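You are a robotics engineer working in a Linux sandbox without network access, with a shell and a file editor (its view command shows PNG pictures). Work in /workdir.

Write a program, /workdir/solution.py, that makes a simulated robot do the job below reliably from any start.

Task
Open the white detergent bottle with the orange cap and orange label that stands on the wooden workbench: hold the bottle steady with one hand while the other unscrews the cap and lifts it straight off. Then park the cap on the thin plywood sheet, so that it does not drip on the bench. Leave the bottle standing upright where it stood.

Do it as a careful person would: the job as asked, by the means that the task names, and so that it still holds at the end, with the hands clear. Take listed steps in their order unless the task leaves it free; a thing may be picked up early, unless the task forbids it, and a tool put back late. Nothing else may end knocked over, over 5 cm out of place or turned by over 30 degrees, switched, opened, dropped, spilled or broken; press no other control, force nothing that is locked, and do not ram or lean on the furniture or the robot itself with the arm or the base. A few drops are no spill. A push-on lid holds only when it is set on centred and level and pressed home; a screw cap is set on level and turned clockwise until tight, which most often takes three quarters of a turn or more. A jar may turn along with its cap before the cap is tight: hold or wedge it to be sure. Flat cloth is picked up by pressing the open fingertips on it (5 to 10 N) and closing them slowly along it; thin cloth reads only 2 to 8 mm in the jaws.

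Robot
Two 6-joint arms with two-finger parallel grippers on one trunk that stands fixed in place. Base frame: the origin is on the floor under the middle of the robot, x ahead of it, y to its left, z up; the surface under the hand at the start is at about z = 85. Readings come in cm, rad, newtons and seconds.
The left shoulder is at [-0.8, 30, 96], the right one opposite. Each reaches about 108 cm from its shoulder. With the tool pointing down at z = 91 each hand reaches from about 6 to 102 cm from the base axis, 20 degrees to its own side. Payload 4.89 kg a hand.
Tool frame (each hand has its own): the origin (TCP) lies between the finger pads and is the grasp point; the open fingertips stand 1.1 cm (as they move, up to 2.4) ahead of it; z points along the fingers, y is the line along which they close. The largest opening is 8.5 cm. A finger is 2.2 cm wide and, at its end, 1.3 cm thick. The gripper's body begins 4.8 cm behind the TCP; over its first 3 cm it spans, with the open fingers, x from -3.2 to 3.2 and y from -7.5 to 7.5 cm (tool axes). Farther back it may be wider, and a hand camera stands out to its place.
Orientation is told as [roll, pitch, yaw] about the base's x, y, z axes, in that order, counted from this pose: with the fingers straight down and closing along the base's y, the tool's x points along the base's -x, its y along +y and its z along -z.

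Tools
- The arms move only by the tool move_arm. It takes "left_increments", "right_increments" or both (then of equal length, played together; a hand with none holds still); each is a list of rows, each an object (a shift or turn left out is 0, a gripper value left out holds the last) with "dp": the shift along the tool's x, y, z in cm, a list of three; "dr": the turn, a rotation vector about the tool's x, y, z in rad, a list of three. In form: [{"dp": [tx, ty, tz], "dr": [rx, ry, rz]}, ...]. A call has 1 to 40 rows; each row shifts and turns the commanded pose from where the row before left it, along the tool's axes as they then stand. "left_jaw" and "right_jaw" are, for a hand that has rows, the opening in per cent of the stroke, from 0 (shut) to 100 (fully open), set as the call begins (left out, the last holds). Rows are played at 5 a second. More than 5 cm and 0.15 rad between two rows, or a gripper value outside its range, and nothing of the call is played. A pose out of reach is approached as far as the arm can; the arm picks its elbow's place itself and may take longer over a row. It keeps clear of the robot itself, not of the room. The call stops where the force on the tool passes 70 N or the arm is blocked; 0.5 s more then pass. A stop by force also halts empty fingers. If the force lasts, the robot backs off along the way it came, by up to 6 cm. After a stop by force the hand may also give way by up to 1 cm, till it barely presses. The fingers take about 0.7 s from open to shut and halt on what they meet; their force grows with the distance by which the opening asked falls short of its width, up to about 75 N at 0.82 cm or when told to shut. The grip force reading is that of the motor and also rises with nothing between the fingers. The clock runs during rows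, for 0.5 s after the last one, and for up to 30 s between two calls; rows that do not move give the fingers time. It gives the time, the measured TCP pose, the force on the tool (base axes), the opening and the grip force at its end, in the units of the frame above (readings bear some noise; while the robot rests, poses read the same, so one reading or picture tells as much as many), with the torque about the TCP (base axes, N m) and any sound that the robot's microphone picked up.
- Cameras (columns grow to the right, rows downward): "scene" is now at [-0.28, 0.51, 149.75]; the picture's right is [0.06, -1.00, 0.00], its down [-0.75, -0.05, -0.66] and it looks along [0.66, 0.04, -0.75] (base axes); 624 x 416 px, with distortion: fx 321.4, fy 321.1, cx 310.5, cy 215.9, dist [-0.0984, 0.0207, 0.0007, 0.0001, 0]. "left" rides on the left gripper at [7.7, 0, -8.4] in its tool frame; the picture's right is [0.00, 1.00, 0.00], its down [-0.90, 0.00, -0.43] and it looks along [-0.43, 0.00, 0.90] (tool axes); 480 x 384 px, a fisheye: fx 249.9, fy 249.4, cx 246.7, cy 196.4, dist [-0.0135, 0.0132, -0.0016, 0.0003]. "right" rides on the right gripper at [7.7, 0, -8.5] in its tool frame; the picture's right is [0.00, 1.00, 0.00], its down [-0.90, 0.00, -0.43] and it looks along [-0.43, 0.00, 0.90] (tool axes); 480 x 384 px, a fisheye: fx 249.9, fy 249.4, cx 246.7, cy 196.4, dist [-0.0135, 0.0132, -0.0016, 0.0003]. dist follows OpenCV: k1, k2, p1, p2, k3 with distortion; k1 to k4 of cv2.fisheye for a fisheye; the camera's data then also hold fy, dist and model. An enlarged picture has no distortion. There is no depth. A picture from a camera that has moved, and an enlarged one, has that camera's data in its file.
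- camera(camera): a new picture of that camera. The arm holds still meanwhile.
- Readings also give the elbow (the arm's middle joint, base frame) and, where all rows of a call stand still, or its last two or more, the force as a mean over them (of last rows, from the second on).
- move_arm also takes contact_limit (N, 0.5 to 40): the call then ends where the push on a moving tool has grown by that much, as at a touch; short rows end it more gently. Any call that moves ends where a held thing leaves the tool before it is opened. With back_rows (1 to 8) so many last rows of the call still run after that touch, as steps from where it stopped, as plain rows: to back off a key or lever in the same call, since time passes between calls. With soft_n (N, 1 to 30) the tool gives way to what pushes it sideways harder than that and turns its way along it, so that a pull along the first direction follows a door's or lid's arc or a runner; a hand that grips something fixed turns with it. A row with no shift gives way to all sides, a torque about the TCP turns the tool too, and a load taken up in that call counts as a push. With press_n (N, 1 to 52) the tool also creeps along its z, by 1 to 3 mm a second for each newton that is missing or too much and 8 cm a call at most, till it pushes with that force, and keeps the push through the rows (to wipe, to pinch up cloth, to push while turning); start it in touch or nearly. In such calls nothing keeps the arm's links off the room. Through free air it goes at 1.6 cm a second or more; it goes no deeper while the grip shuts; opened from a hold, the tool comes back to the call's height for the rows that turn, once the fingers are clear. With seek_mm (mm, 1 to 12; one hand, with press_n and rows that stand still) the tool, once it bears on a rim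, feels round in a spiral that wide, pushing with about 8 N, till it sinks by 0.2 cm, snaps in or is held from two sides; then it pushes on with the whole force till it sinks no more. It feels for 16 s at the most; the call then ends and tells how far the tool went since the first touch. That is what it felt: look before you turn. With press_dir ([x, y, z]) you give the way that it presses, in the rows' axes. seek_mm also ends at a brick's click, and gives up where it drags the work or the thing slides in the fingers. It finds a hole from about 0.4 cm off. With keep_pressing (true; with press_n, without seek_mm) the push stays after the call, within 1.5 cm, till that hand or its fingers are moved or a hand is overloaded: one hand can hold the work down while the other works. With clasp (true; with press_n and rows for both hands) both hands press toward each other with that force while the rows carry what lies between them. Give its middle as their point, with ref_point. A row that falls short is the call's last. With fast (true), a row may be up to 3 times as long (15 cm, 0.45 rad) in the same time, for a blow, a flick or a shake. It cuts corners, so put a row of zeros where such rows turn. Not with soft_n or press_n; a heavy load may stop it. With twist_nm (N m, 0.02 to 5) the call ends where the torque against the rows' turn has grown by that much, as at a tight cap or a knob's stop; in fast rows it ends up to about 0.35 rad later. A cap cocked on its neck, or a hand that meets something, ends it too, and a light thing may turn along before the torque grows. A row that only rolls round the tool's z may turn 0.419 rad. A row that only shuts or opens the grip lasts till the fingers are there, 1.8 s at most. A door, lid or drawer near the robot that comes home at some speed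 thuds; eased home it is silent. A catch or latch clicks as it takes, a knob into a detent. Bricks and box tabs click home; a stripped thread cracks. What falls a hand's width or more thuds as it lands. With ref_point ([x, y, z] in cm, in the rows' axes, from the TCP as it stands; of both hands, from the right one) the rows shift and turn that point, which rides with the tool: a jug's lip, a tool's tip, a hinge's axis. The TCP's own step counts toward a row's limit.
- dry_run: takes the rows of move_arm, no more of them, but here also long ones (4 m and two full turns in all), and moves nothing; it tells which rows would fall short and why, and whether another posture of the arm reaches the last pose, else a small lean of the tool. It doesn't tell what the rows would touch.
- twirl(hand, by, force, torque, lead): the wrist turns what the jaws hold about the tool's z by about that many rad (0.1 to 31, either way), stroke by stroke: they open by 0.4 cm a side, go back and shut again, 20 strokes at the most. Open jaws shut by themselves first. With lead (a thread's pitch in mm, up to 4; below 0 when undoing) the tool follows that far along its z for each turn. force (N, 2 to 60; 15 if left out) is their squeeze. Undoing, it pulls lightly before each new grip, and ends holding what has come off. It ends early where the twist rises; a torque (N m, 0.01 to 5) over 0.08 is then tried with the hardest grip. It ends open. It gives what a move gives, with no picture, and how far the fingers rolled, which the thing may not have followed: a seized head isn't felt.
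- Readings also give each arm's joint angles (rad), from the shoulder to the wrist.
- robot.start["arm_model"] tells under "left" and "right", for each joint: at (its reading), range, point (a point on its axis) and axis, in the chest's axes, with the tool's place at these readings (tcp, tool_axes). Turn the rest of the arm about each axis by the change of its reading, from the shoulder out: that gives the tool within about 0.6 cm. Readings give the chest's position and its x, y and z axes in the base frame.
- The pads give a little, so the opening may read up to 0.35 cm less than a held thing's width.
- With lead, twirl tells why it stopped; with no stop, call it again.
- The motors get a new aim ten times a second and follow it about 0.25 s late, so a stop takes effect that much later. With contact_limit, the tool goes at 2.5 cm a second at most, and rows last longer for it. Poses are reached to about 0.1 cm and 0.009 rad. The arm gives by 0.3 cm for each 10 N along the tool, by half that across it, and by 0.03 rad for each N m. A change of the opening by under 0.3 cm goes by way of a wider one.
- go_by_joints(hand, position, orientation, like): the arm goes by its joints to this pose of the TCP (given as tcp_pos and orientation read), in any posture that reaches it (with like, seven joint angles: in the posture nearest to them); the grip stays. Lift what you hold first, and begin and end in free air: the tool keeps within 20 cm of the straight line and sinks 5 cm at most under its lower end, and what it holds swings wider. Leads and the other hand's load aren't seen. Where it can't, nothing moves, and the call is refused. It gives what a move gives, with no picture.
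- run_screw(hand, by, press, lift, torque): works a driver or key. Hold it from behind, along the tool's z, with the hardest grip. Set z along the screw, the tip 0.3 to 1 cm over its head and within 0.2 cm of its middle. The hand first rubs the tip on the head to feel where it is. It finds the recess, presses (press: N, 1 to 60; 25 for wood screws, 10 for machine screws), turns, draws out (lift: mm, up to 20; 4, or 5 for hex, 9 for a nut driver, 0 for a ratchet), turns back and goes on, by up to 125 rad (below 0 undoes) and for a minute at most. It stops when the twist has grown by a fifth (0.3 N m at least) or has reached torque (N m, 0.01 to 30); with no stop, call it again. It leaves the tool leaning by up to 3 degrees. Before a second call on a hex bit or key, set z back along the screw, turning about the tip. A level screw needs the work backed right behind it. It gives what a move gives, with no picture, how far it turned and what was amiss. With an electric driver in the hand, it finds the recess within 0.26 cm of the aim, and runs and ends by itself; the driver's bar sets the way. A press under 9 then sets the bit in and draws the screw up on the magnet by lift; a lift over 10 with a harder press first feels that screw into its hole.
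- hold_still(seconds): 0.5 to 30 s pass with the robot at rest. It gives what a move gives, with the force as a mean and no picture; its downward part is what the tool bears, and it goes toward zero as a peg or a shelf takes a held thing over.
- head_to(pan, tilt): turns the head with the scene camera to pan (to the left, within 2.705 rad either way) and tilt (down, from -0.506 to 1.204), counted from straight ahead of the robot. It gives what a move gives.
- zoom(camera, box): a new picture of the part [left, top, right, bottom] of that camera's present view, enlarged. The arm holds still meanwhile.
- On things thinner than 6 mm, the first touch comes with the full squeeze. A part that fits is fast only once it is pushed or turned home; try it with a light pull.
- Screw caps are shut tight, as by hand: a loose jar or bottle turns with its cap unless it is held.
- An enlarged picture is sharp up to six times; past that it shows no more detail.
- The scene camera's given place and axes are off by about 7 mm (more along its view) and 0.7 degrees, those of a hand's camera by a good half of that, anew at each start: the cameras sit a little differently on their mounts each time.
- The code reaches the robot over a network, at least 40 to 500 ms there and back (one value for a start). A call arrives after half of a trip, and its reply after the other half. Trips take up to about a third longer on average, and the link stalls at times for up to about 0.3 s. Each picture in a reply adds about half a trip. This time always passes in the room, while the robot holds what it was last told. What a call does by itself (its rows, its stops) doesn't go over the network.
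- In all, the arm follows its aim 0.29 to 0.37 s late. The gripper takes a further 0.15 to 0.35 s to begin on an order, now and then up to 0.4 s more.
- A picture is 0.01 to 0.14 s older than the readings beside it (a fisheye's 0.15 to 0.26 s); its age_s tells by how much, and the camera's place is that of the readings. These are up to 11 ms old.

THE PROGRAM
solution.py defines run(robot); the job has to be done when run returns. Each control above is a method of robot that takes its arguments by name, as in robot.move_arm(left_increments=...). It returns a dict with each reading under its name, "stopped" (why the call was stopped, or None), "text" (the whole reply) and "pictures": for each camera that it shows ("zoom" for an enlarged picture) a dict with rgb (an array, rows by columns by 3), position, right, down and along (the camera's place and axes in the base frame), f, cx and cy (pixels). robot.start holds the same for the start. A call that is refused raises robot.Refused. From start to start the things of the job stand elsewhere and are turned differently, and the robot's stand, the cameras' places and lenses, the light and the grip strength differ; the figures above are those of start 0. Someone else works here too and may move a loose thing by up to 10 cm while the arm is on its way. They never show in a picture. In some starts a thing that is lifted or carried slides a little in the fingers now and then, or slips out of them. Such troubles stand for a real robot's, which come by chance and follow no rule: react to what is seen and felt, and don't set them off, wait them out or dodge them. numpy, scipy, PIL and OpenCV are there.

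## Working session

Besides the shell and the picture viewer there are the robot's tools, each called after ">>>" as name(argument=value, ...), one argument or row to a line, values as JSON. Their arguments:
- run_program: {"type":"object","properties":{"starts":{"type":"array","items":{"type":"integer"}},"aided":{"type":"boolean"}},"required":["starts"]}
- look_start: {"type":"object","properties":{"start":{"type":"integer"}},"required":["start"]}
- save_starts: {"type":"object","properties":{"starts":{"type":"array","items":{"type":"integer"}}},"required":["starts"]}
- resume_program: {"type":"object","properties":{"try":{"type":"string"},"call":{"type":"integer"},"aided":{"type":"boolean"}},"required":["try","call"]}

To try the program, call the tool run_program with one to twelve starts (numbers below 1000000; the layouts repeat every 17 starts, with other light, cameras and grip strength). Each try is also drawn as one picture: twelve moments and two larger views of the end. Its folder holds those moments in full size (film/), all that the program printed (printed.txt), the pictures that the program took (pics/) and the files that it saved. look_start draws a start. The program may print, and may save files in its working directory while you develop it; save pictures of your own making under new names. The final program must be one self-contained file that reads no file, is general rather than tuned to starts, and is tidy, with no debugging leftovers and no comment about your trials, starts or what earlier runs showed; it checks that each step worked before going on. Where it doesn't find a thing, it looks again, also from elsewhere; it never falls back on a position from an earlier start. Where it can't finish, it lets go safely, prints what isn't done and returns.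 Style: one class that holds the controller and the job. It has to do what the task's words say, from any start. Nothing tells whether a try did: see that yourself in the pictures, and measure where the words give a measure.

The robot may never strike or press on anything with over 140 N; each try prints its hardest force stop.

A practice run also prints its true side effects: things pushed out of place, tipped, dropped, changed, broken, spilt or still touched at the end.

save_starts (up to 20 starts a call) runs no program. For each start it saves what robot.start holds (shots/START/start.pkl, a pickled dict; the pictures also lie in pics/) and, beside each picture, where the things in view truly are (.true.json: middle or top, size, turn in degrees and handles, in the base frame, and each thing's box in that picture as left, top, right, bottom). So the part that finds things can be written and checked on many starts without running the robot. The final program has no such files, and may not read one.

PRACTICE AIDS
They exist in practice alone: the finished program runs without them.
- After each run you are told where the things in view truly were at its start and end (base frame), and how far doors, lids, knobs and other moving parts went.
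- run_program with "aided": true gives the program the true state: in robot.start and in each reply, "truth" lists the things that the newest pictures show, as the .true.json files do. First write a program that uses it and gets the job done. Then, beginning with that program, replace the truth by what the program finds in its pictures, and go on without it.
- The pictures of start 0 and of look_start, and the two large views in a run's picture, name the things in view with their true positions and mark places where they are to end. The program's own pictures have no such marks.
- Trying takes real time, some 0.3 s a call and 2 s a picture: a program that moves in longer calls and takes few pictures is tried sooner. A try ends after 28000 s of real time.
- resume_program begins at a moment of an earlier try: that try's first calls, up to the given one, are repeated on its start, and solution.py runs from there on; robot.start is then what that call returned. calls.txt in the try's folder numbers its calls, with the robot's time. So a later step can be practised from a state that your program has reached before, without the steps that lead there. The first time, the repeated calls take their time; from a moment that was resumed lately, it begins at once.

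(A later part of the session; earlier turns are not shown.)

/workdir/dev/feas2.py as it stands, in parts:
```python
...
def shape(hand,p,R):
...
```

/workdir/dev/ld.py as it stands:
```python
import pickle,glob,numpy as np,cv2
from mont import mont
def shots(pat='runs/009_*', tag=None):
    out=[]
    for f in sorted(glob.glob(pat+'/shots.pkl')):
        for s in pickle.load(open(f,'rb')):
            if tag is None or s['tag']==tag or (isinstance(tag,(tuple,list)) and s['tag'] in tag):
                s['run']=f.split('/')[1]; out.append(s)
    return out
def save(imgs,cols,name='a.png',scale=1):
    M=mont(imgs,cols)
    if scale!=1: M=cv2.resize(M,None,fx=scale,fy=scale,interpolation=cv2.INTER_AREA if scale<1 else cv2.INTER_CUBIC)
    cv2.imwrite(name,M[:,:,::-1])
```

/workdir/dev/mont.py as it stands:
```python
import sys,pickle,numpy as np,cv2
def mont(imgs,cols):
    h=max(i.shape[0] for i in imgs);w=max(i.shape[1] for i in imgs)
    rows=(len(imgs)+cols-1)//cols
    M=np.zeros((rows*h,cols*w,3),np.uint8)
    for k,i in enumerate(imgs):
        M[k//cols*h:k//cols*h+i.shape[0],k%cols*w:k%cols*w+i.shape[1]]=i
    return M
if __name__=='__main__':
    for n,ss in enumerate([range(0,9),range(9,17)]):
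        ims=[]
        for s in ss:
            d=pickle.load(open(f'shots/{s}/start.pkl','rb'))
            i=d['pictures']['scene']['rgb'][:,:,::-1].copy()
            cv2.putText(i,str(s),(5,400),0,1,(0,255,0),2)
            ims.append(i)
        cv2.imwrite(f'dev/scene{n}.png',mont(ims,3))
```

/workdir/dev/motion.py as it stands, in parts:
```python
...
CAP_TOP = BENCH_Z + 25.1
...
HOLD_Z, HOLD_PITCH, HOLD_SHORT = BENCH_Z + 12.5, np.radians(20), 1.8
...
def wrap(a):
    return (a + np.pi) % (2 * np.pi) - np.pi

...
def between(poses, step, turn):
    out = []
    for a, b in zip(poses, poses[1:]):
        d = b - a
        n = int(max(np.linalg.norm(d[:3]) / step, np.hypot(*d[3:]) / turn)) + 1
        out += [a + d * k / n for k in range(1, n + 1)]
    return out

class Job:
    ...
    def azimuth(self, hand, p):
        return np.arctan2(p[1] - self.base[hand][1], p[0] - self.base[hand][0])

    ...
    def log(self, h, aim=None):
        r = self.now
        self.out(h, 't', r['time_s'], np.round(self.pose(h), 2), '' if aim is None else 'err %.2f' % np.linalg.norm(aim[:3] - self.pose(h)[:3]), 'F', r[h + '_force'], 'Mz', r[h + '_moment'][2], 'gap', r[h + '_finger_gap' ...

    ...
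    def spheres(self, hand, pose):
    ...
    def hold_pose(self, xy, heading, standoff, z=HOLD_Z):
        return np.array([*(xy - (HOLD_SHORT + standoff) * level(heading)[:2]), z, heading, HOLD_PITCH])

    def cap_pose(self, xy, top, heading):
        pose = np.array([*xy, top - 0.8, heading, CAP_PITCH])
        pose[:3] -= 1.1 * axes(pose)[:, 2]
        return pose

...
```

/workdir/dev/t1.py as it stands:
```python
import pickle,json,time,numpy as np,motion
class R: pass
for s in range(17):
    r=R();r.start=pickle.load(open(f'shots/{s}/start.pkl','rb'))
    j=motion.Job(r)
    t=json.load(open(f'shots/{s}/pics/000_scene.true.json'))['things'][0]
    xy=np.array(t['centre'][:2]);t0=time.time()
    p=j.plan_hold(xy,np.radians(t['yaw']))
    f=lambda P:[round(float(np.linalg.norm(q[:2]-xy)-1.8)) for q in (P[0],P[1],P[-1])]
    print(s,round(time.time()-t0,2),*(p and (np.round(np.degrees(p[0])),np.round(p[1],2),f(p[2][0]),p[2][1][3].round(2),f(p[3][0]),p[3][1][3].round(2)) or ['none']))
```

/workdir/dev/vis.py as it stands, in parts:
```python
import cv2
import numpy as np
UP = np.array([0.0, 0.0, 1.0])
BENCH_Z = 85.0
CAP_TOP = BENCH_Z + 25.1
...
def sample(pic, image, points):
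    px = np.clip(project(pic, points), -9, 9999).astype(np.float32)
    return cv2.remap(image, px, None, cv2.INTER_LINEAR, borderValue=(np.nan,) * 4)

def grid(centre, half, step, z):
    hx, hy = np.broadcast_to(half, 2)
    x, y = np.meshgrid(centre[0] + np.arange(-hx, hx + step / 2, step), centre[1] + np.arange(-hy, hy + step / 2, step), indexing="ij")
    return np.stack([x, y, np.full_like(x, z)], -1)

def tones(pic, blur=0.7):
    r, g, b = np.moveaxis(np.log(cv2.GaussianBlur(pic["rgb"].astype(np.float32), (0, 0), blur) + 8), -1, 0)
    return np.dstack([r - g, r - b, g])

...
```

View /workdir/dev/a.png

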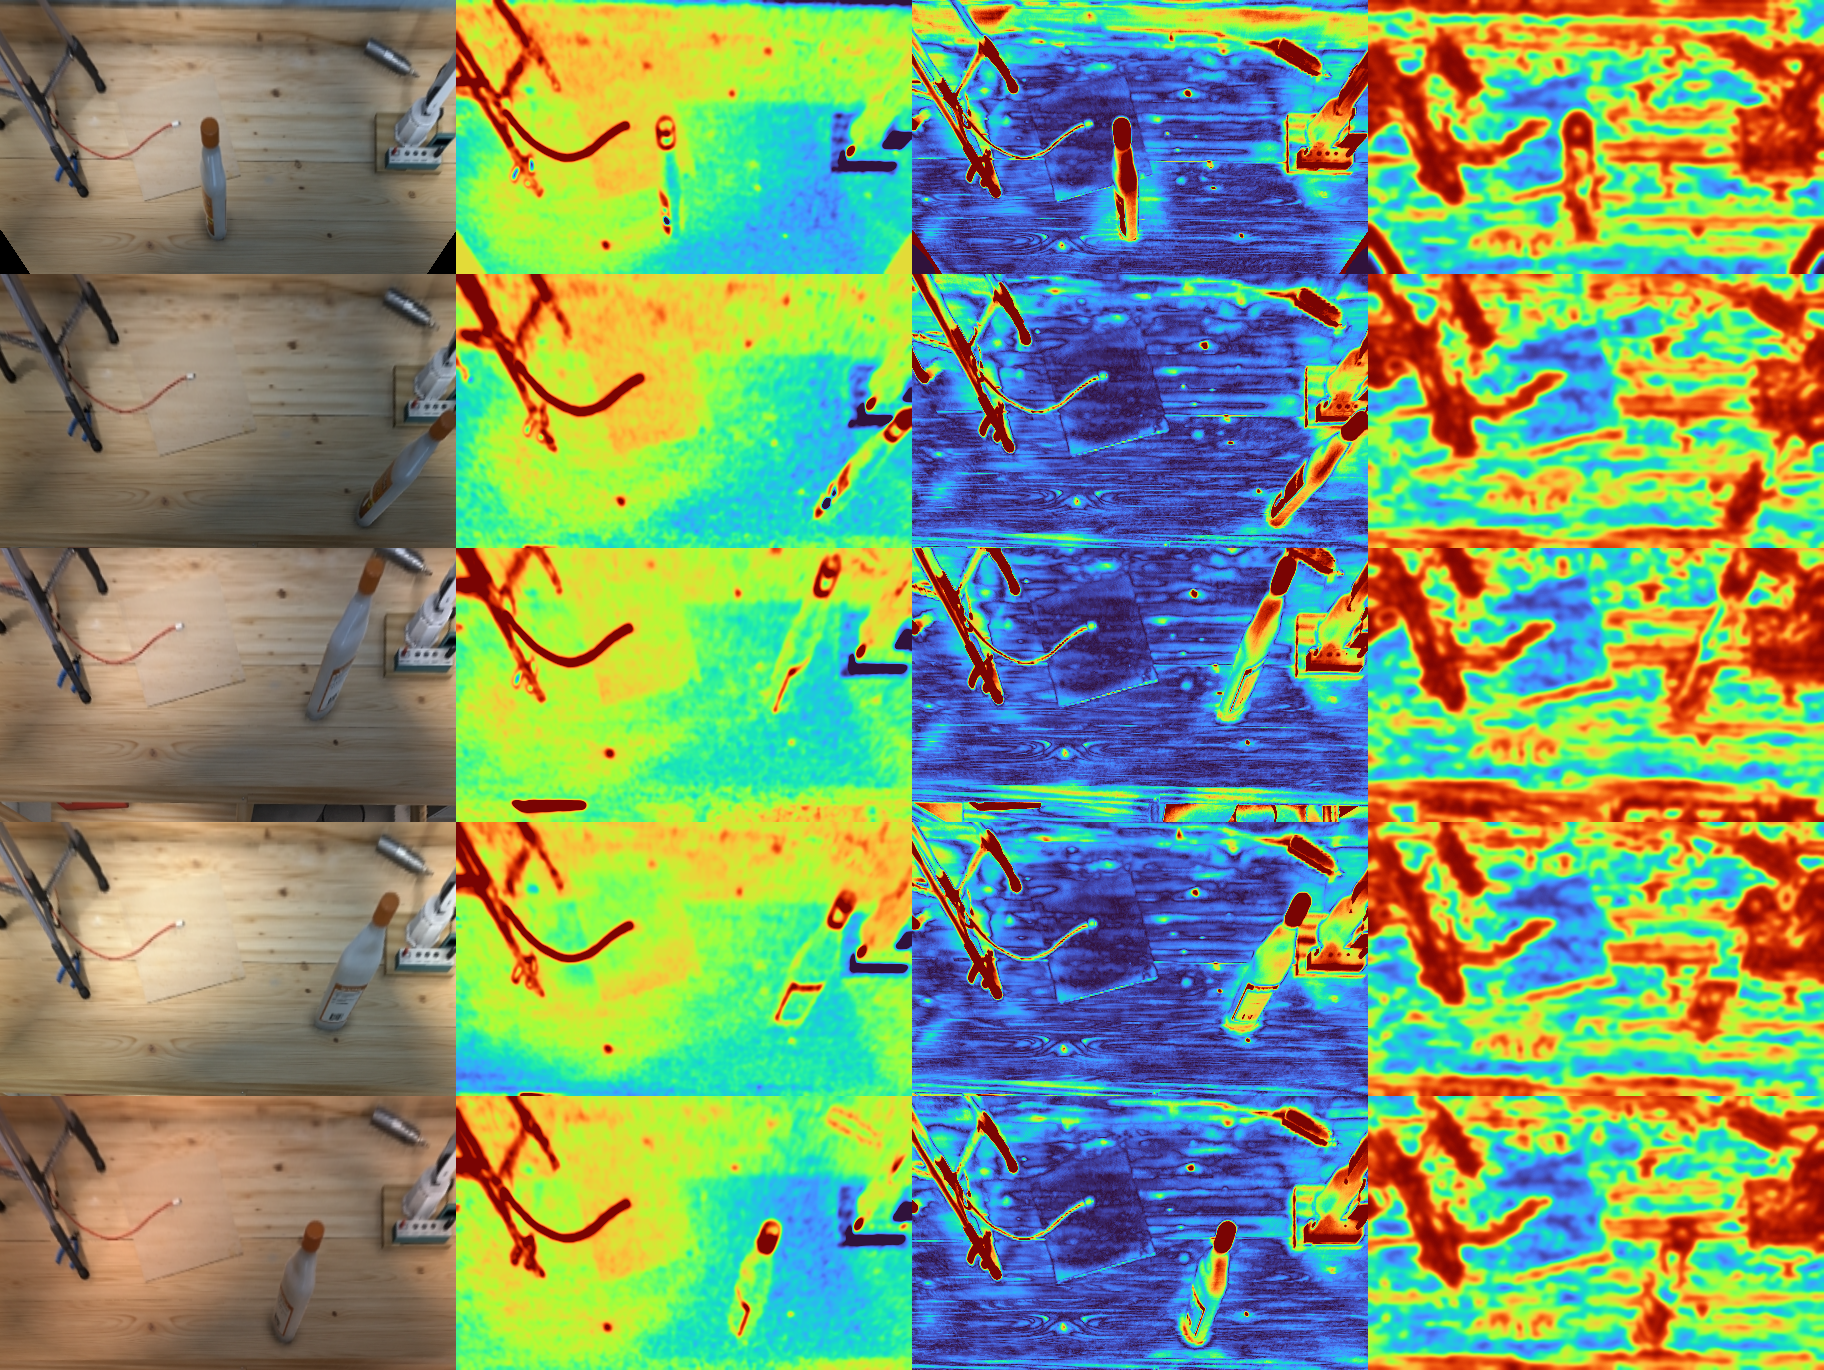

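```bash
cd /workdir/dev && python - <<'E'
s=open('vis.py').read()
s=s[:s.index('SHEET = ')]
s+='''SHEET_SIDE = 34.3

def find_sheet(pic, centre, half, step):
    blur = lambda a, cm: cv2.GaussianBlur(a, (0, 0), cm / step)
    box = lambda a, rows, cols: cv2.blur(a, (int(cols / step) | 1, int(rows / step) | 1))
    brush = lambda cm: np.ones((int(cm / step) | 1,) * 2, np.uint8)
    plane = grid(centre, half + 30, step, BENCH_Z + 0.3)
    view = sample(pic, tones(pic, 0.5), plane)
    unseen = np.isnan(view[..., 0])
    view[unseen] = np.nanmedian(view, (0, 1))
    usual = cv2.resize(median_filter(view[::int(2 / step), ::int(2 / step)], (11, 11, 1)), view.shape[:2])
    odd = (np.abs(view - usual) > (0.1, 0.2, 0.3)).any(-1) | unseen
    clutter = cv2.morphologyEx(odd.astype(np.uint8), cv2.MORPH_OPEN, brush(0.8))
    bare = 1 - cv2.dilate(clutter, brush(3)).astype(np.float32)
    grain = np.minimum(np.abs(blur(view, 0.3) - blur(view, 1.2)).sum(-1), 0.06) * bare
    layers = np.dstack([blur(view, 0.25), grain, bare, plane[..., :2]]).astype(np.float32)
    reach = int(round(SHEET_SIDE / 2 / step))
    found = []
    for turn in range(0, 90, 2):
        M = cv2.getRotationMatrix2D(((len(view) - 1) / 2,) * 2, -turn, 1)
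        turned = cv2.warpAffine(layers, M, view.shape[:2])
        colour, grain, bare, xy = turned[..., :3], turned[..., 3], turned[..., 4], turned[..., 5:]
        sides = []
        for axis, span in enumerate(((0, 30), (30, 0))):
            slope = np.clip(np.gradient(colour, axis=axis) / step, -0.04, 0.04) * bare[..., None]
            line = cv2.dilate(np.abs(box(slope, *span)).sum(-1), brush(2))
            sides += [np.roll(line, s * reach, axis) for s in (-1, 1)]
        edges = np.log(np.array(sides) + 0.002).mean(0)
        inside = (box(grain, 30, 30) + 0.001) / (box(bare, 30, 30) + 0.01)
        score = edges - np.log(inside) * 1.5
        score[(np.abs(xy - centre).max(-1) > half) | (box(bare, 30, 30) < 0.55)] = -9
        k = np.unravel_index(score.argmax(), score.shape)
        found.append((score[k], xy[k], np.radians(turn), edges[k], np.log(inside[k])))
        score[np.linalg.norm(xy - xy[k], axis=-1) < 8] = -9
        k = np.unravel_index(score.argmax(), score.shape)
        found.append((score[k], xy[k], np.radians(turn), edges[k], np.log(inside[k])))
    return sorted(found, key=lambda b: -b[0])
'''
s=s.replace('import numpy as np\n','import numpy as np\nfrom scipy.ndimage import median_filter\n')
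open('vis.py','w').write(s)
E
cat > t2.py <<'E'
from ld import *; from vis import *
import time,json
np.set_printoptions(precision=2,suppress=True)
for tag in ('scene','sheet'):
  for s in shots('runs/009_*',tag):
    T=s['truth']['plywood sheet']; c=np.array(T['centre'][:2])
    t0=time.time()
    B=find_sheet(s,np.array([85,0]) if tag=='scene' else c,45 if tag=='scene' else 15,0.4 if tag=='scene' else 0.25)
    b=B[0]; o=[x for x in B if np.linalg.norm(x[1]-c)>8][0]
    print(tag,s['run'],'%.2f'%b[0],b[1]-c,np.degrees(b[2]).round(),'e %.2f s %.2f'%b[3:],'| other %.2f'%o[0],o[1]-c,np.degrees(o[2]).round(),'e %.2f s %.2f'%o[3:],'%.1fs'%(time.time()-t0))
E
python t2.py
```

```text
scene 009_start1 3.36 [-0.51  0.42] 16.0 e -2.83 s -4.13 | other 3.36 [28.7  -1.92] 18.0 e -3.51 s -4.58 2.9s
scene 009_start12 3.01 [-1.05  1.1 ] 18.0 e -2.90 s -3.94 | other 2.80 [ -8.62 -55.44] 88.0 e -4.05 s -4.57 2.8s
scene 009_start13 3.32 [0.03 0.76] 16.0 e -2.87 s -4.13 | other 3.10 [-31.3 -15.6] 14.0 e -3.50 s -4.40 2.8s
scene 009_start14 3.63 [-36.3  -12.23] 78.0 e -3.35 s -4.66 | other 3.63 [-36.3  -12.23] 78.0 e -3.35 s -4.66 2.8s
scene 009_start16 3.56 [ 13.7  -18.12] 76.0 e -3.32 s -4.59 | other 3.56 [ 13.7  -18.12] 76.0 e -3.32 s -4.59 2.1s
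scene 009_start3 3.42 [ 0.8  -1.16] 16.0 e -2.81 s -4.15 | other 3.22 [-16.3  -18.44] 88.0 e -3.78 s -4.67 2.1s
scene 009_start4 3.31 [ 3.76 -0.76] 16.0 e -2.99 s -4.20 | other 2.90 [ 8.44 -2.  ] 2.0 e -3.36 s -4.17 2.1s
scene 009_start5 3.70 [ 23.7  -13.11] 78.0 e -3.31 s -4.67 | other 3.70 [ 23.7  -13.11] 78.0 e -3.31 s -4.67 2.4s
scene 009_start6 3.44 [-1.85  0.69] 18.0 e -2.83 s -4.18 | other 2.97 [ 33.7  -54.81] 2.0 e -4.21 s -4.79 2.2s
scene 009_start7 3.52 [ 33.7  -20.03] 78.0 e -3.44 s -4.64 | other 3.52 [ 33.7  -20.03] 78.0 e -3.44 s -4.64 2.2s
scene 009_start8 3.61 [-26.3  -18.49] 4.0 e -3.25 s -4.57 | other 3.61 [-26.3  -18.49] 4.0 e -3.25 s -4.57 2.0s
scene 009_start9 3.72 [ 33.7  -16.29] 6.0 e -3.59 s -4.88 | other 3.72 [ 33.7  -16.29] 6.0 e -3.59 s -4.88 2.5s
sheet 009_start1 3.38 [-1.1  0.2] 16.0 e -2.52 s -3.93 | other 2.52 [-2.54  8.13] 14.0 e -3.11 s -3.75 2.0s
sheet 009_start12 3.18 [-1.06  0.99] 16.0 e -2.61 s -3.86 | other 2.27 [8.67 3.45] 14.0 e -3.22 s -3.66 1.9s
sheet 009_start13 3.44 [0.52 0.93] 16.0 e -2.48 s -3.95 | other 2.46 [-1.45  8.91] 14.0 e -3.20 s -3.77 2.0s
sheet 009_start14 3.49 [0.76 1.  ] 16.0 e -2.53 s -4.01 | other 2.50 [-1.27  9.22] 14.0 e -3.19 s -3.79 2.0s
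sheet 009_start16 3.46 [ 0.17 -1.51] 16.0 e -2.52 s -3.99 | other 2.37 [7.85 1.61] 8.0 e -3.34 s -3.81 1.9s
sheet 009_start3 3.38 [ 0.59 -1.13] 16.0 e -2.51 s -3.93 | other 2.40 [-1.52  7.91] 18.0 e -3.17 s -3.71 1.9s
sheet 009_start4 3.43 [ 3.54 -0.55] 16.0 e -2.53 s -3.97 | other 2.57 [ 8.25 -4.  ] 0.0 e -3.26 s -3.88 2.4s
sheet 009_start5 3.45 [0.93 1.3 ] 16.0 e -2.53 s -3.98 | other 2.51 [-0.6   9.64] 14.0 e -3.18 s -3.79 2.0s
sheet 009_start6 3.39 [-1.96  0.48] 16.0 e -2.53 s -3.95 | other 2.50 [-3.92  8.23] 16.0 e -3.16 s -3.78 2.1s
sheet 009_start7 3.49 [ 0.48 -0.91] 14.0 e -2.54 s -4.02 | other 2.51 [7.58 2.79] 4.0 e -3.27 s -3.85 2.1s
sheet 009_start8 3.44 [0.69 3.05] 16.0 e -2.50 s -3.96 | other 2.45 [-1.76 10.68] 16.0 e -3.22 s -3.78 2.3s
sheet 009_start9 3.40 [-0.79  0.03] 16.0 e -2.54 s -3.96 | other 2.50 [-2.52  7.86] 16.0 e -3.17 s -3.78 2.0s
```

```bash
cd /workdir/dev && python - <<'E'
s=open('vis.py').read()
s=s.replace("turned = cv2.warpAffine(layers, M, view.shape[:2])","turned = cv2.warpAffine(layers, M, view.shape[:2], borderMode=cv2.BORDER_REPLICATE)")
open('vis.py','w').write(s)
E
python t2.py | grep scene
```

```text
scene 009_start1 3.36 [-0.51  0.42] 16.0 e -2.83 s -4.13 | other 2.48 [-2.75  9.04] 14.0 e -3.35 s -3.89 2.7s
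scene 009_start12 3.01 [-1.05  1.1 ] 18.0 e -2.90 s -3.94 | other 2.67 [-3.95 14.04] 14.0 e -2.98 s -3.77 2.8s
scene 009_start13 3.32 [0.03 0.76] 16.0 e -2.87 s -4.13 | other 2.55 [-1.51  9.05] 16.0 e -3.26 s -3.87 2.5s
scene 009_start14 3.41 [1.02 0.86] 16.0 e -2.93 s -4.23 | other 2.70 [5.49 6.01] 86.0 e -3.42 s -4.08 2.8s
scene 009_start16 3.43 [-0.14 -1.65] 16.0 e -2.84 s -4.18 | other 2.54 [12.7 -0.7] 0.0 e -3.36 s -3.93 2.7s
scene 009_start3 3.42 [ 0.8  -1.16] 16.0 e -2.81 s -4.15 | other 2.54 [13.7 -0.5] 0.0 e -3.28 s -3.88 2.5s
scene 009_start4 3.31 [ 3.76 -0.76] 16.0 e -2.99 s -4.20 | other 2.90 [ 8.44 -2.  ] 2.0 e -3.36 s -4.17 2.4s
scene 009_start5 3.37 [1.69 1.46] 16.0 e -2.97 s -4.23 | other 2.79 [8.19 4.51] 2.0 e -3.42 s -4.14 3.0s
scene 009_start6 3.44 [-1.85  0.69] 18.0 e -2.83 s -4.18 | other 2.71 [-3.65  8.39] 16.0 e -3.24 s -3.96 2.9s
scene 009_start7 3.34 [ 1.33 -0.81] 14.0 e -2.99 s -4.21 | other 2.66 [9.16 5.79] 46.0 e -3.28 s -3.96 2.8s
scene 009_start8 3.46 [0.8  2.96] 16.0 e -2.84 s -4.20 | other 2.72 [-1.28 10.85] 18.0 e -3.23 s -3.97 2.3s
scene 009_start9 3.46 [-0.19 -0.01] 16.0 e -2.90 s -4.24 | other 2.78 [-2.72  8.84] 16.0 e -3.20 s -3.99 2.6s
```

```bash
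cd /workdir && cat solution.py | tail -40; cat runs/010_start9/printed.txt | cut -c1-330 | head -40; tail -12 runs/009_start9/log.txt | cut -c1-400; cd dev; python t1.py
```

```text
        while not self.fits(C, self.cap_pose(spot, BENCH_Z + 8, self.azimuth(C, spot))):
            spot -= level(self.azimuth(C, spot))[:2] * 0.5
        az2 = self.azimuth(C, spot)
        d = (spot - xy) / np.linalg.norm(spot - xy)
        self.move(C, self.cap_pose(xy + 13 * d, CAP_TOP + 6, az2), self.cap_pose(spot, BENCH_Z + 8, az2), step=2)
        self.snap(C, tag='hover')
        self.move(C, self.cap_pose(spot, BENCH_Z + 1.5, az2), step=0.25, contact_limit=3)
        self.snap(C, tag='down')
        self.jaw(C, 70)
        self.move(C, self.cap_pose(spot, BENCH_Z + 8, az2), step=1)
        self.snap(C, tag='parked')
        mid = self.base[C][:2] + 65 * level(az2)[:2]
        self.move(C, np.array([*mid, 122, az2, CAP_PITCH]), self.rest_pose(C))
        self.snap('scene', tag='end')
        self.snap('scene', [150, 110, 400, 277], 'sheet3')

def run(robot):
    robot.start['arm_model'] = {'left': {'point': [[6, 42, 0]]}, 'right': {'point': [[6, -42, 0]]}}
    j = Job(robot)
    def dry(hand, poses):
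        p, R = j.measured(hand); rows = []
        for pose in poses:
            R1 = axes(pose)
            rows.append({"dp": (R.T @ (pose[:3] - p)).tolist(), "dr": Rotation.from_matrix(R.T @ R1).as_rotvec().tolist()})
            p, R = pose[:3], R1
        return robot.dry_run(**{hand + '_increments': rows})
    def gap(pose):
        own = j.spheres('left', pose); other = j.spheres('right', j.pose('right'))
        if own is None: return None
        g = np.linalg.norm(own[:, None, :3] - other[None, :, :3], axis=2) - own[:, None, 3] - other[None, :, 3]
        a, b = np.unravel_index(g.argmin(), g.shape)
        return round(float(g.min()), 1), own[a, :3].round().tolist(), other[b, :3].round().tolist()
    xy = np.array([54.2, -18.0]); easy = j.azimuth('left', xy)
    print(j.pose('left'))
    import re
    for k, h in enumerate((-0.5, -0.25, -0.1, 0, 0.1, 0.2, 0.3, 0.38, 0.5, 0.7)):
        poses = [j.hold_pose(xy, x, 0) for x in np.linspace(0.38, h, 6)] + [j.hold_pose(xy, h, s) for s in range(1, 31)]
        rep = dry('left', poses)
        m = re.search(r'\(row (\d+): ([^;]*)', rep['text'])
        print(h, m and (int(m[1]) - 6, m[2], gap(poses[int(m[1]) - 1]), gap(poses[int(m[1]) - 2])))
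[ 52.39       -18.74        97.65         0.37781936   0.34879471]
-0.5 None
-0.25 (30, "the arm would meet the robot's body", (10.6, [9.0, -6.0, 103.0], [2.0, -27.0, 96.0]), (10.7, [10.0, -7.0, 103.0], [2.0, -27.0, 96.0]))
-0.1 (30, "the arm would meet the robot's body", (4.0, [3.0, -13.0, 105.0], [2.0, -29.0, 104.0]), (4.0, [4.0, -13.0, 105.0], [2.0, -29.0, 104.0]))
0 (22, 'the arm would meet the other arm', (-0.3, [6.0, -18.0, 106.0], [2.0, -29.0, 104.0]), (0.1, [7.0, -18.0, 106.0], [2.0, -29.0, 104.0]))
0.1 (16, 'the arm would meet the other arm', (0.4, [12.0, -22.0, 106.0], [2.0, -29.0, 104.0]), (1.3, [13.0, -22.0, 106.0], [2.0, -29.0, 104.0]))
0.2 (15, 'the arm would meet the other arm', (0.3, [14.0, -26.0, 106.0], [2.0, -29.0, 104.0]), (1.3, [15.0, -26.0, 106.0], [2.0, -29.0, 104.0]))
0.3 (16, 'the arm would meet the other arm', (0.2, [14.0, -31.0, 106.0], [2.0, -29.0, 104.0]), (1.1, [15.0, -30.0, 106.0], [2.0, -29.0, 104.0]))
0.38 (19, 'the arm would meet the other arm', (-1.5, [11.0, -26.0, 108.0], [1.0, -29.0, 107.0]), (-0.7, [12.0, -25.0, 108.0], [1.0, -29.0, 107.0]))
0.5 (19, 'the arm would meet the other arm', (-0.0, [13.0, -29.0, 112.0], [1.0, -29.0, 110.0]), (0.7, [14.0, -28.0, 112.0], [1.0, -29.0, 110.0]))
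0.7 (18, 'joint 3 at its end (1 is at the shoulder)', None, None)
right t 87.5 [ 53.88 -17.83 110.68  -0.44   1.22] err 0.12 F [1.2, 1.8, 4.4] Mz -0.03 gap 3.92 71.8 stop None 
left t 87.5 [ 52.3  -18.73  97.66   0.38   0.35]  F [-2.2, -1.2, -0.2] Mz 0.02 gap 6.11 70.5 stop None 
right t 93.3 [ 54.28 -18.34 110.76   1.86   1.22] err 0.05 F [0.1, 2.9, 4.0] Mz -0.02 gap 3.92 72.0 stop None 
right t 95.2 [ 54.29 -18.45 111.21   1.86   1.22] err 0.27 F [0.3, 1.4, -1.3] Mz -0.04 gap 3.92 71.9 stop None 
right t 96.6 [ 54.29 -18.45 111.22   1.86   1.22]  F [0.8, 3.1, 0.0] Mz 0.0 gap 3.92 72.0 stop None 
left t 96.6 [ 52.31 -18.75  97.67   0.38   0.35]  F [-1.7, -2.0, -0.6] Mz -0.01 gap 6.11 70.3 stop None 
right t 100.3 [ 54.26 -18.45 117.24   1.86   1.22] err 0.04 F [0.3, 0.3, -0.5] Mz 0.01 gap 3.92 71.7 stop None 
   truth lifted ('det', [54.2, -17.9, 97.4], 22.0, 0) ('lid', [54.2, -18.1, 115.7], -19.0, 0) ('ply', [91.3, 15.7, 85.1], -74.0, 0)
right t 105.8 [ 53.82 -17.96 117.32  -0.01   1.22] err 0.04 F [-0.9, -1.4, -0.9] Mz 0.04 gap 3.92 71.5 stop None 
left t 107.8 [ 52.36 -18.7   97.67   0.38   0.35]  F [-0.2, -0.4, 0.5] Mz -0.02 gap 8.54 0.1 stop None 
left t 111.6 [ 39.64 -23.95  97.43   0.39   0.35] err 0.12 F [-1.1, -0.1, 0.1] Mz -0.01 gap 8.54 0.1 stop None 
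left t 113.5 [ 38.79 -21.39  97.46   0.22   0.35] err 70.17 F [0.1, -0.5, -0.4] Mz -0.01 gap 8.54 0.1 stop None 
0 0.35 -65.0 [-1.12  1.68] [22, 16, 16] 2.18 [22, 16, 16] 1.68
1 0.31 -49.0 [-1.06  1.74] [22, 16, 16] 2.24 [22, 16, 16] 1.74
2 0.56 5.0 [-1.19  1.61] [22, 16, 16] 2.11 [22, 16, 16] 1.61
3 0.45 -23.0 [-1.2  1.6] [22, 16, 16] 2.1 [22, 16, 16] 1.6
4 0.3 -49.0 [-1.22  1.58] [22, 16, 16] 2.08 [22, 16, 16] 1.58
5 0.31 -46.0 [-0.8  2. ] [22, 16, 16] 2.5 [22, 16, 16] 2.0
6 0.77 24.0 [-1.14  1.66] [22, 16, 4] 2.16 [22, 16, 5] -1.14
7 0.48 -90.0 [-1.24  1.56] [22, 16, 16] 2.06 [22, 16, 16] 1.56
8 0.35 -34.0 [-1.03  1.77] [22, 16, 16] 2.27 [22, 16, 16] 1.77
9 0.58 22.0 [-0.94  1.86] [22, 16, 14] 2.36 [22, 16, 14] -0.01
10 0.26 -65.0 [-1.17  1.63] [22, 16, 16] 2.13 [22, 16, 16] 1.63
11 0.4 -14.0 [-0.76  2.04] [22, 16, 16] 2.54 [22, 16, 16] 2.04
12 1.29 16.0 [-0.67  2.13] [18, 15, 15] 2.63 [18, 15, 15] 2.13
13 0.41 -81.0 [-1.27  1.53] [22, 16, 16] 2.03 [22, 16, 16] 1.53
14 0.61 -19.0 [-2.29  0.01] [22, 16, 3] 1.81 [22, 16, 4] -1.52
15 0.24 -55.0 [-1.04  1.76] [22, 16, 16] 2.26 [22, 16, 16] 1.76
16 0.65 7.0 [-1.07  1.73] [22, 16, 6] 2.23 [22, 16, 6] -1.07
```

```bash
cd /workdir/dev && python - <<'E'
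import pickle,json,time,numpy as np,motion
from ld import *
class R: pass
r=R();r.start=pickle.load(open(f'shots/0/start.pkl','rb'))
j=motion.Job(r)
for s in range(17):
    T=json.load(open(f'shots/{s}/pics/000_scene.true.json'))['things']
    st=pickle.load(open(f'shots/{s}/start.pkl','rb'))
    t=T[0];xy=np.array(t['centre'][:2]); sh=[x for x in T if x['name'].startswith('ply')][0]['centre']
    print(s,xy,t['yaw'],'dR %.0f dL %.0f'%(np.linalg.norm(xy-[6,-42]),np.linalg.norm(xy-[6,42])),'edge dist %.0f'%(xy[0]-sh[0]+50),sh[:2],st['left_tcp_pos'],st['right_tcp_pos'],st['chest position'])
xy=np.array([54.2,-18.0])
for h,s in((-0.25,24),(-0.25,23),(-0.1,24),(-0.1,23),(-0.5,30)):
    o=j.spheres('left',j.hold_pose(xy,h,s))
    for cx in(0,-3,-6):
        g=np.hypot(o[:,0]-cx,o[:,1])-o[:,3]; print(h,s,cx,g.min().round(1),o[g.argmin()].round(1))
S=[s for s in shots('runs/009_start[36]','sheet3')+shots('runs/009_start14','sheet3')+shots('runs/009_start[36]','end')+shots('runs/009_start14','end')+shots('runs/009_start[19]','sheet2')+shots('runs/009_start12','sheet2')+shots('runs/009_start[14]','parked')+shots('runs/009_start12','parked')]
save([s['rgb'] for s in S],3)
E
```

```text
0 [ 59.9 -26.6] -65.0 dR 56 dL 87 edge dist 19 [91.3, 20.7] [37.81, 8.76, 123.24] [45.17, -33.17, 127.71] [-0.02, -0.01, 96.01]
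1 [ 62.5 -22.2] 131.0 dR 60 dL 86 edge dist 21 [91.3, 10.6] [45.41, 13.68, 120.9] [49.43, -39.91, 123.89] [-0.01, -0.01, 96.0]
2 [ 72.  -27.9] -175.0 dR 67 dL 96 edge dist 26 [96.3, 10.6] [37.58, 9.6, 128.76] [40.72, -24.3, 126.69] [-0.01, -0.01, 95.98]
3 [ 64.3 -30.2] 157.0 dR 59 dL 93 edge dist 28 [86.3, 20.7] [38.54, 4.32, 123.3] [44.84, -33.62, 125.96] [0.0, 0.0, 95.99]
4 [ 74.9 -29.4] 131.0 dR 70 dL 99 edge dist 29 [96.3, 15.7] [37.56, 9.78, 128.5] [36.62, -30.13, 131.05] [0.0, -0.0, 96.0]
5 [ 51.1 -11.2] -46.0 dR 55 dL 70 edge dist 10 [91.3, 10.6] [35.97, 14.61, 132.54] [43.32, -19.3, 125.83] [-0.0, 0.02, 96.0]
6 [ 50.1 -30.1] -156.0 dR 46 dL 85 edge dist 14 [86.3, 10.7] [38.79, 0.82, 120.88] [38.33, -40.9, 126.99] [-0.02, 0.01, 96.0]
7 [ 64.9 -32.4] 90.0 dR 60 dL 95 edge dist 24 [91.3, 15.7] [37.97, 8.04, 129.71] [35.0, -31.97, 131.71] [0.01, -0.01, 96.0]
8 [ 57. -22.] 146.0 dR 55 dL 82 edge dist 11 [96.3, 10.7] [37.43, 10.29, 125.84] [46.39, -31.47, 126.24] [-0.01, 0.0, 96.0]
9 [ 54.2 -18. ] 22.0 dR 54 dL 77 edge dist 13 [91.3, 15.7] [45.15, 14.5, 120.89] [33.89, -18.94, 130.27] [-0.01, 0.02, 96.01]
10 [ 60.2 -29.5] 115.0 dR 56 dL 90 edge dist 19 [91.3, 20.7] [37.64, 9.45, 123.04] [45.98, -32.06, 122.94] [-0.03, -0.01, 96.0]
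11 [55.3 -5. ] 166.0 dR 62 dL 68 edge dist 9 [96.3, 10.7] [35.43, 15.84, 128.53] [50.61, -24.08, 123.16] [0.0, 0.0, 95.99]
12 [56.5  3.1] -164.0 dR 68 dL 64 edge dist 20 [86.3, 15.6] [48.05, 28.85, 123.73] [44.18, -17.21, 124.71] [-0.02, 0.01, 95.99]
13 [ 74.5 -32.7] -81.0 dR 69 dL 101 edge dist 28 [96.3, 15.6] [38.72, 2.6, 120.91] [44.45, -40.71, 126.71] [-0.01, 0.01, 96.0]
14 [ 51.9 -46.1] 161.0 dR 46 dL 99 edge dist 11 [91.3, 10.6] [38.79, -1.09, 120.9] [31.48, -46.4, 129.49] [-0.0, -0.01, 96.01]
15 [ 61.5 -21.4] -55.0 dR 59 dL 84 edge dist 25 [86.3, 15.6] [38.12, 7.29, 126.14] [40.57, -24.53, 127.01] [-0.01, 0.0, 96.0]
16 [ 49.7 -27.1] -173.0 dR 46 dL 82 edge dist 8 [91.3, 15.7] [38.24, 6.74, 126.95] [40.96, -38.27, 129.92] [-0.02, -0.0, 96.02]
-0.25 24 0 -0.2 [ 5.1  0.5 95.9  5.3]
-0.25 24 -3 2.8 [ 5.1  0.5 95.9  5.3]
-0.25 24 -6 5.8 [ 5.1  0.5 95.9  5.3]
-0.25 23 0 0.7 [ 6.   0.1 95.8  5.3]
-0.25 23 -3 3.7 [ 6.   0.1 95.8  5.3]
-0.25 23 -6 6.7 [ 6.   0.1 95.8  5.3]
-0.1 24 0 0.7 [ 3.8 -4.6 97.6  5.3]
-0.1 24 -3 2.9 [ 3.8 -4.6 97.6  5.3]
-0.1 24 -6 5.5 [ 3.8 -4.6 97.6  5.3]
-0.1 23 0 1.5 [ 4.7 -4.9 97.4  5.3]
-0.1 23 -3 3.8 [ 4.7 -4.9 97.4  5.3]
-0.1 23 -6 6.5 [ 4.7 -4.9 97.4  5.3]
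-0.5 30 0 4.9 [  4.7   9.  106.5   5.3]
-0.5 30 -3 6.6 [  4.7   9.  106.5   5.3]
-0.5 30 -6 8.7 [  4.7   9.  106.5   5.3]
```

View /workdir/dev/a.png

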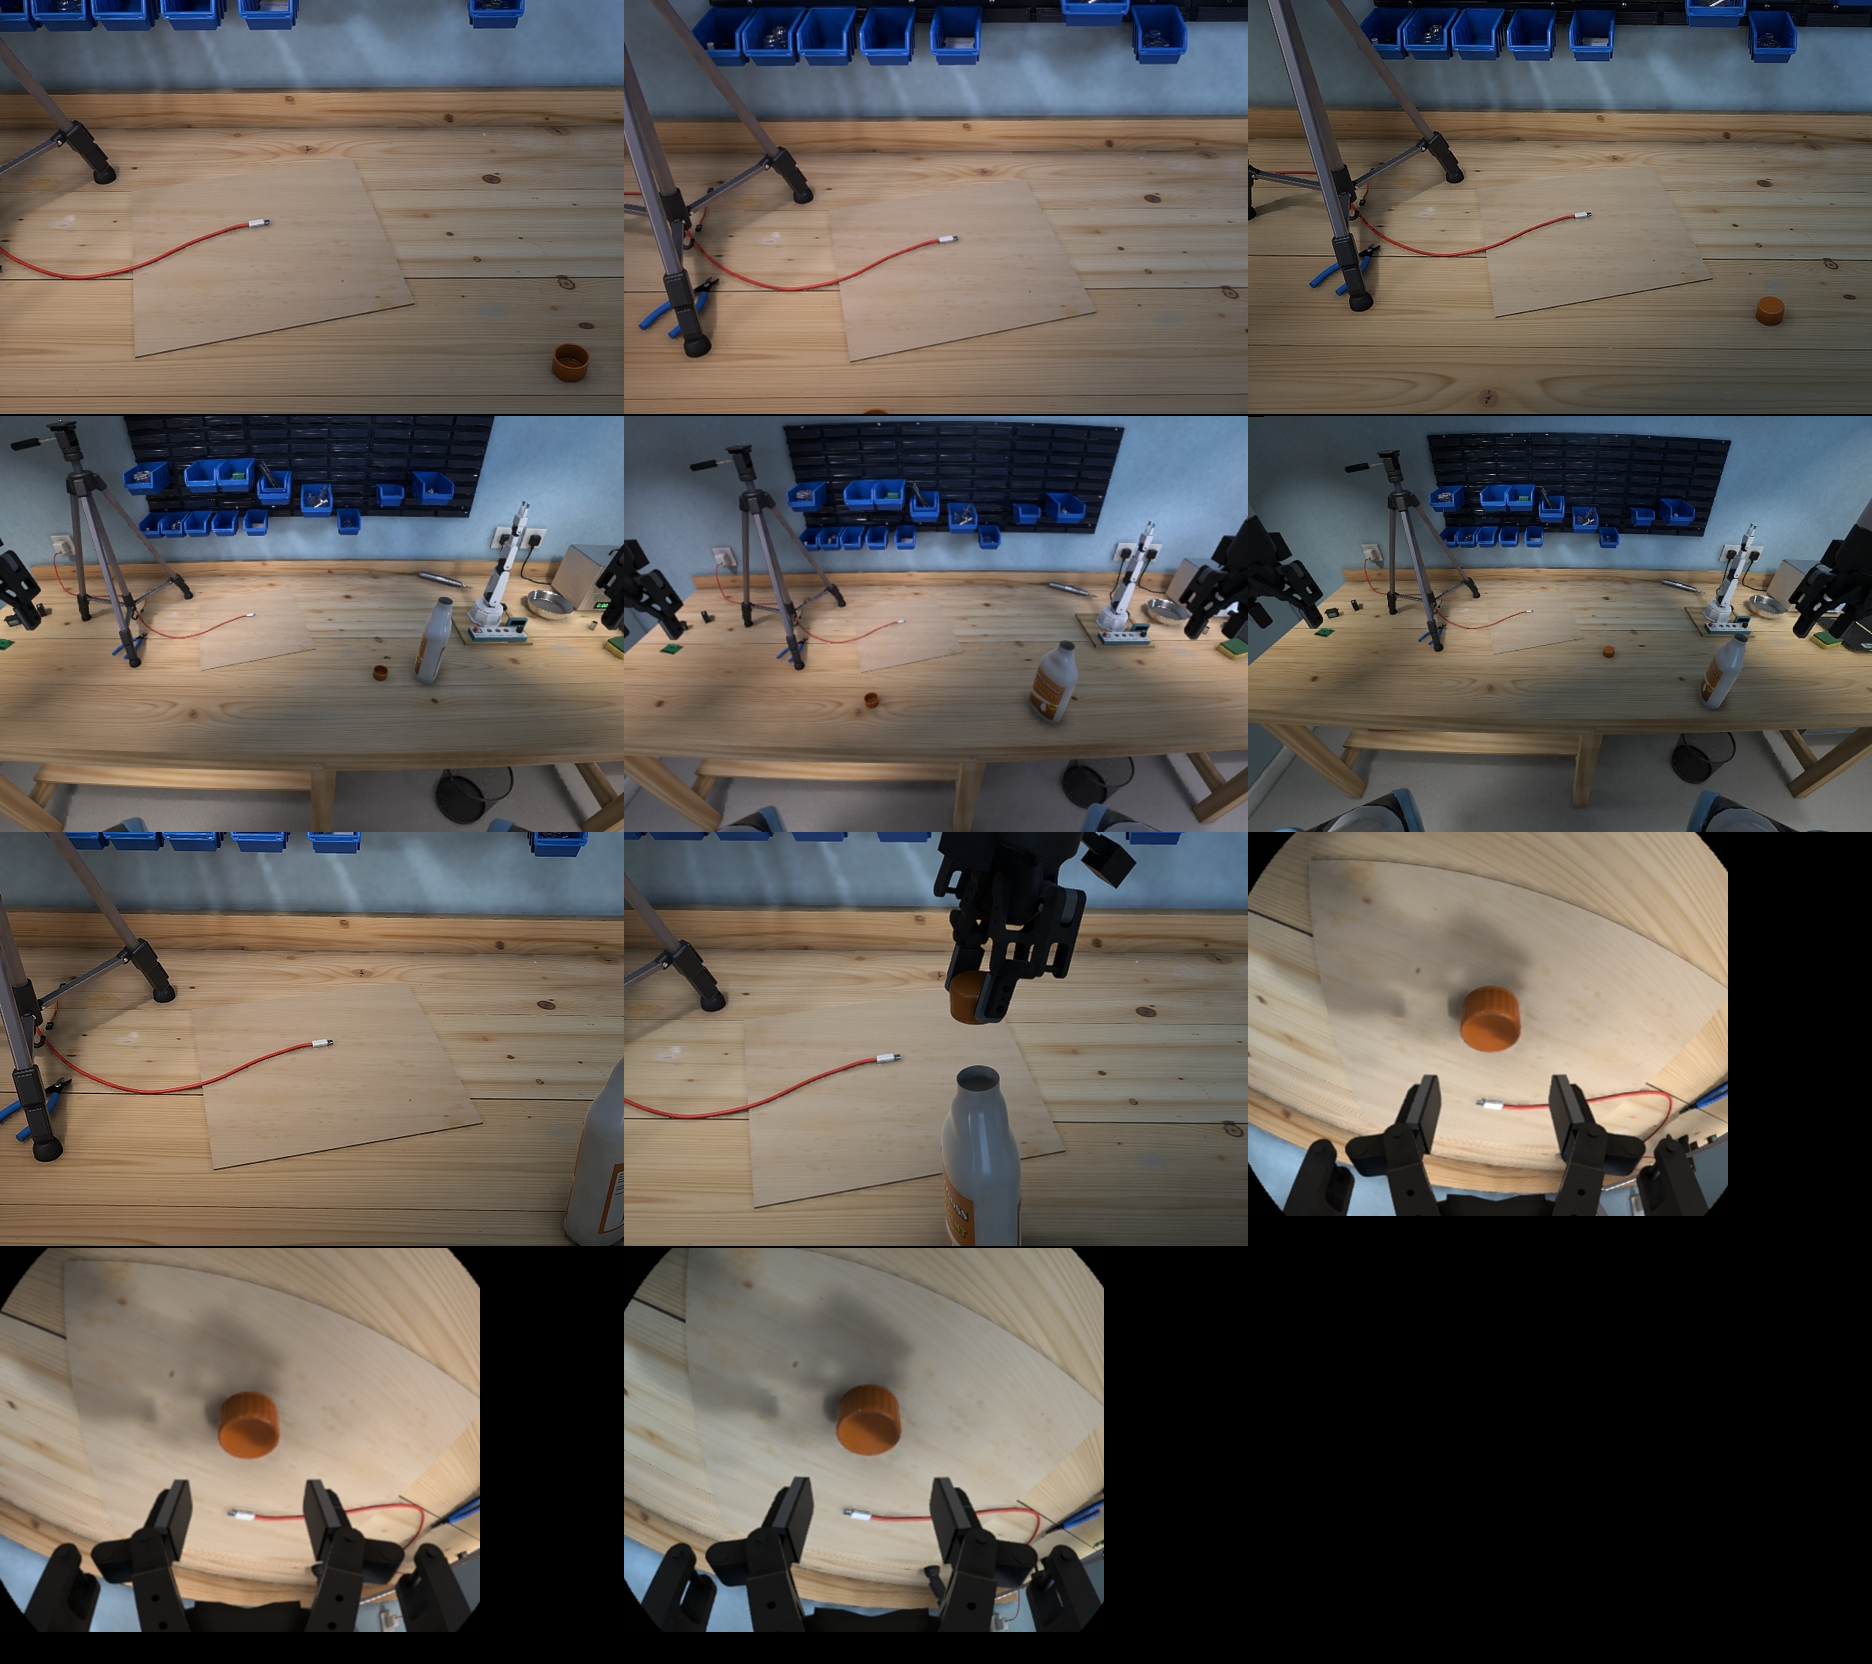

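```bash
cd /workdir/dev && cat > plan.py <<'E'
import numpy as np
from scipy.spatial.distance import cdist
import motion
from motion import *
TRUNK = np.linspace([-6, 0, 80, 6], [-6, 0, 150, 6], 24)
class P(motion.Job):
    def fits(self, hand, poses, obstacles=TRUNK, margin=2.0):
        for pose in poses:
            own = self.spheres(hand, pose)
            if own is None or (cdist(own[:, :3], obstacles[:, :3]) - own[:, 3:] - obstacles[:, 3]).min() < margin:
                return False
        return True
    def robot_beside(self, hand, pose):
        return np.vstack([self.spheres(hand, pose), TRUNK])
    def way_in(self, xy, heading, obstacles, margin, skew):
        easy = self.azimuth(self.holder, xy)
        path, room = [], 15
        for h in np.linspace(easy, heading, int(abs(heading - easy) / 0.1) + 2):
            least = 2.5 + 5 * abs(np.sin(h - heading + skew))
            while room >= least and not self.fits(self.holder, (self.hold_pose(xy, h, s) for s in (room, room / 2, 0)), obstacles, margin):
                room -= 0.5
            if room < least:
                return None
            path.append(self.hold_pose(xy, h, room))
        for s in (20, 16, 24, 12, 28):
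            high = self.hold_pose(xy, easy, s, CAP_TOP + 11)
            if self.fits(self.holder, between([path[0], high], 5, 1), obstacles, margin):
                return [high, *path]
    def free_headings(self, xy, obstacles, margin):
        best, run = [], []
        for h in self.azimuth(self.capper, xy) + np.arange(-2.2, 2.21, 0.1):
            run = run + [h] if self.fits(self.capper, (self.cap_pose(xy, CAP_TOP + dz, h) for dz in (0, 7)), obstacles, margin) else []
            best = max(best, run, key=len)
        return best
    def plan_hold(self, xy, yaw, skews=(0,), margins=(4, 2.5, 1.5)):
        easy = self.azimuth(self.holder, xy)
        for skew in skews:
          for margin in margins:
            for heading in sorted(easy + wrap(yaw + skew + np.array([0, np.pi]) - easy), key=lambda h: abs(h - easy)):
                hold = self.hold_pose(xy, heading, 0)
                if not self.fits(self.holder, [hold]):
                    continue
                free = self.free_headings(xy, self.robot_beside(self.holder, hold), min(margin, 2))
                if len(free) < 9:
                    continue
                ways = []
                for h in np.linspace(free[-1], free[0], 5):
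                    beside = self.cap_pose(xy, CAP_TOP + 7, h)
                    way = self.way_in(xy, heading, self.robot_beside(self.capper, beside), margin, skew)
                    if way:
                        ways.append((np.linalg.norm(way[-1][:2] - xy) - HOLD_SHORT, h, way))
                        if ways[-1][0] > 11: break
                if ways:
                    w = max(ways, key=lambda w: w[0])
                    return dict(skew=skew, margin=margin, heading=heading, free=(free[0], free[-1]), room=w[0], beside=w[1], way=w[2])
E
cat > t3.py <<'E'
import pickle,json,time,sys,numpy as np,plan
class R: pass
r=R();r.start=pickle.load(open(f'shots/0/start.pkl','rb'))
j=plan.P(r)
rng=np.random.default_rng(0)
for s in map(int,sys.argv[1:]):
    T=json.load(open(f'shots/{s}/pics/000_scene.true.json'))['things']
    t=T[0];xy=np.array(t['centre'][:2]); sh=[x for x in T if x['name'].startswith('ply')][0]['centre'];yaw=np.radians(t['yaw'])
    t0=time.time();j.holder,j.capper='left','right'
    p=j.plan_hold(xy,yaw)
    o='%d %.1fs '%(s,time.time()-t0)+(p and 'm %.1f room %.1f free %.1f'%(p['margin'],p['room'],p['free'][1]-p['free'][0]) or 'NONE')+'  '
    for r_ in (5,10):
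        for a in np.arange(8)*np.pi/4:
            q=xy+r_*np.array([np.cos(a),np.sin(a)])
            if q[0]<sh[0]-50+5: o+='_'; continue
            j.holder,j.capper='left','right'
            if j.plan_hold(q,yaw,margins=(1.5,)): o+='.'; continue
            c=''
            for k in (10,20,30):
                if j.plan_hold(q,yaw,np.radians([-k,k]),margins=(1.5,)): c=str(k//10); break
            j.holder,j.capper='right','left'
            if j.plan_hold(q,yaw,margins=(1.5,)): c+='s'
            o+='['+(c or 'X')+']'
        o+=' '
    print(o,flush=True)
E
python t3.py 0 1 2 3 4 5 6 7 8 > /tmp/a.txt & python t3.py 9 10 11 12 13 14 15 16 > /tmp/b.txt; wait; cat /tmp/a.txt /tmp/b.txt
```

```text
0 0.1s m 4.0 room 15.0 free 4.4  ........ ........ 
1 0.1s m 4.0 room 15.0 free 4.4  ........ ........ 
2 0.2s m 4.0 room 11.5 free 4.4  ......[1][1] [1].....[2][3] 
3 0.1s m 4.0 room 15.0 free 4.4  ........ ........ 
4 0.2s m 4.0 room 15.0 free 4.4  ........ ........ 
5 0.1s m 4.0 room 15.0 free 4.4  ...._... ...___.. 
6 0.0s NONE  [2][2][1][1][1][2][2][3] ..[1]._[2][3][1] 
7 0.1s m 4.0 room 15.0 free 4.4  ........ ........ 
8 0.1s m 4.0 room 15.0 free 4.4  ........ ...___.. 
9 0.8s m 2.5 room 2.5 free 4.4  ....[1][1].. ...._[1][2]. 
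10 0.1s m 4.0 room 15.0 free 4.4  ........ ........ 
11 0.1s m 4.0 room 15.0 free 4.4  ...._... ...___.. 
12 0.2s m 4.0 room 14.5 free 4.4  ........ ...[s][s]... 
13 0.1s m 4.0 room 15.0 free 4.4  .......[1] [2].....[2][X] 
14 1.0s NONE  ..[1][2][3][3][1][1] [1]..___[3][X] 
15 0.1s m 4.0 room 15.0 free 4.4  ........ ........ 
16 0.0s NONE  ..[2]___[3][2] ...___[X]. 
```

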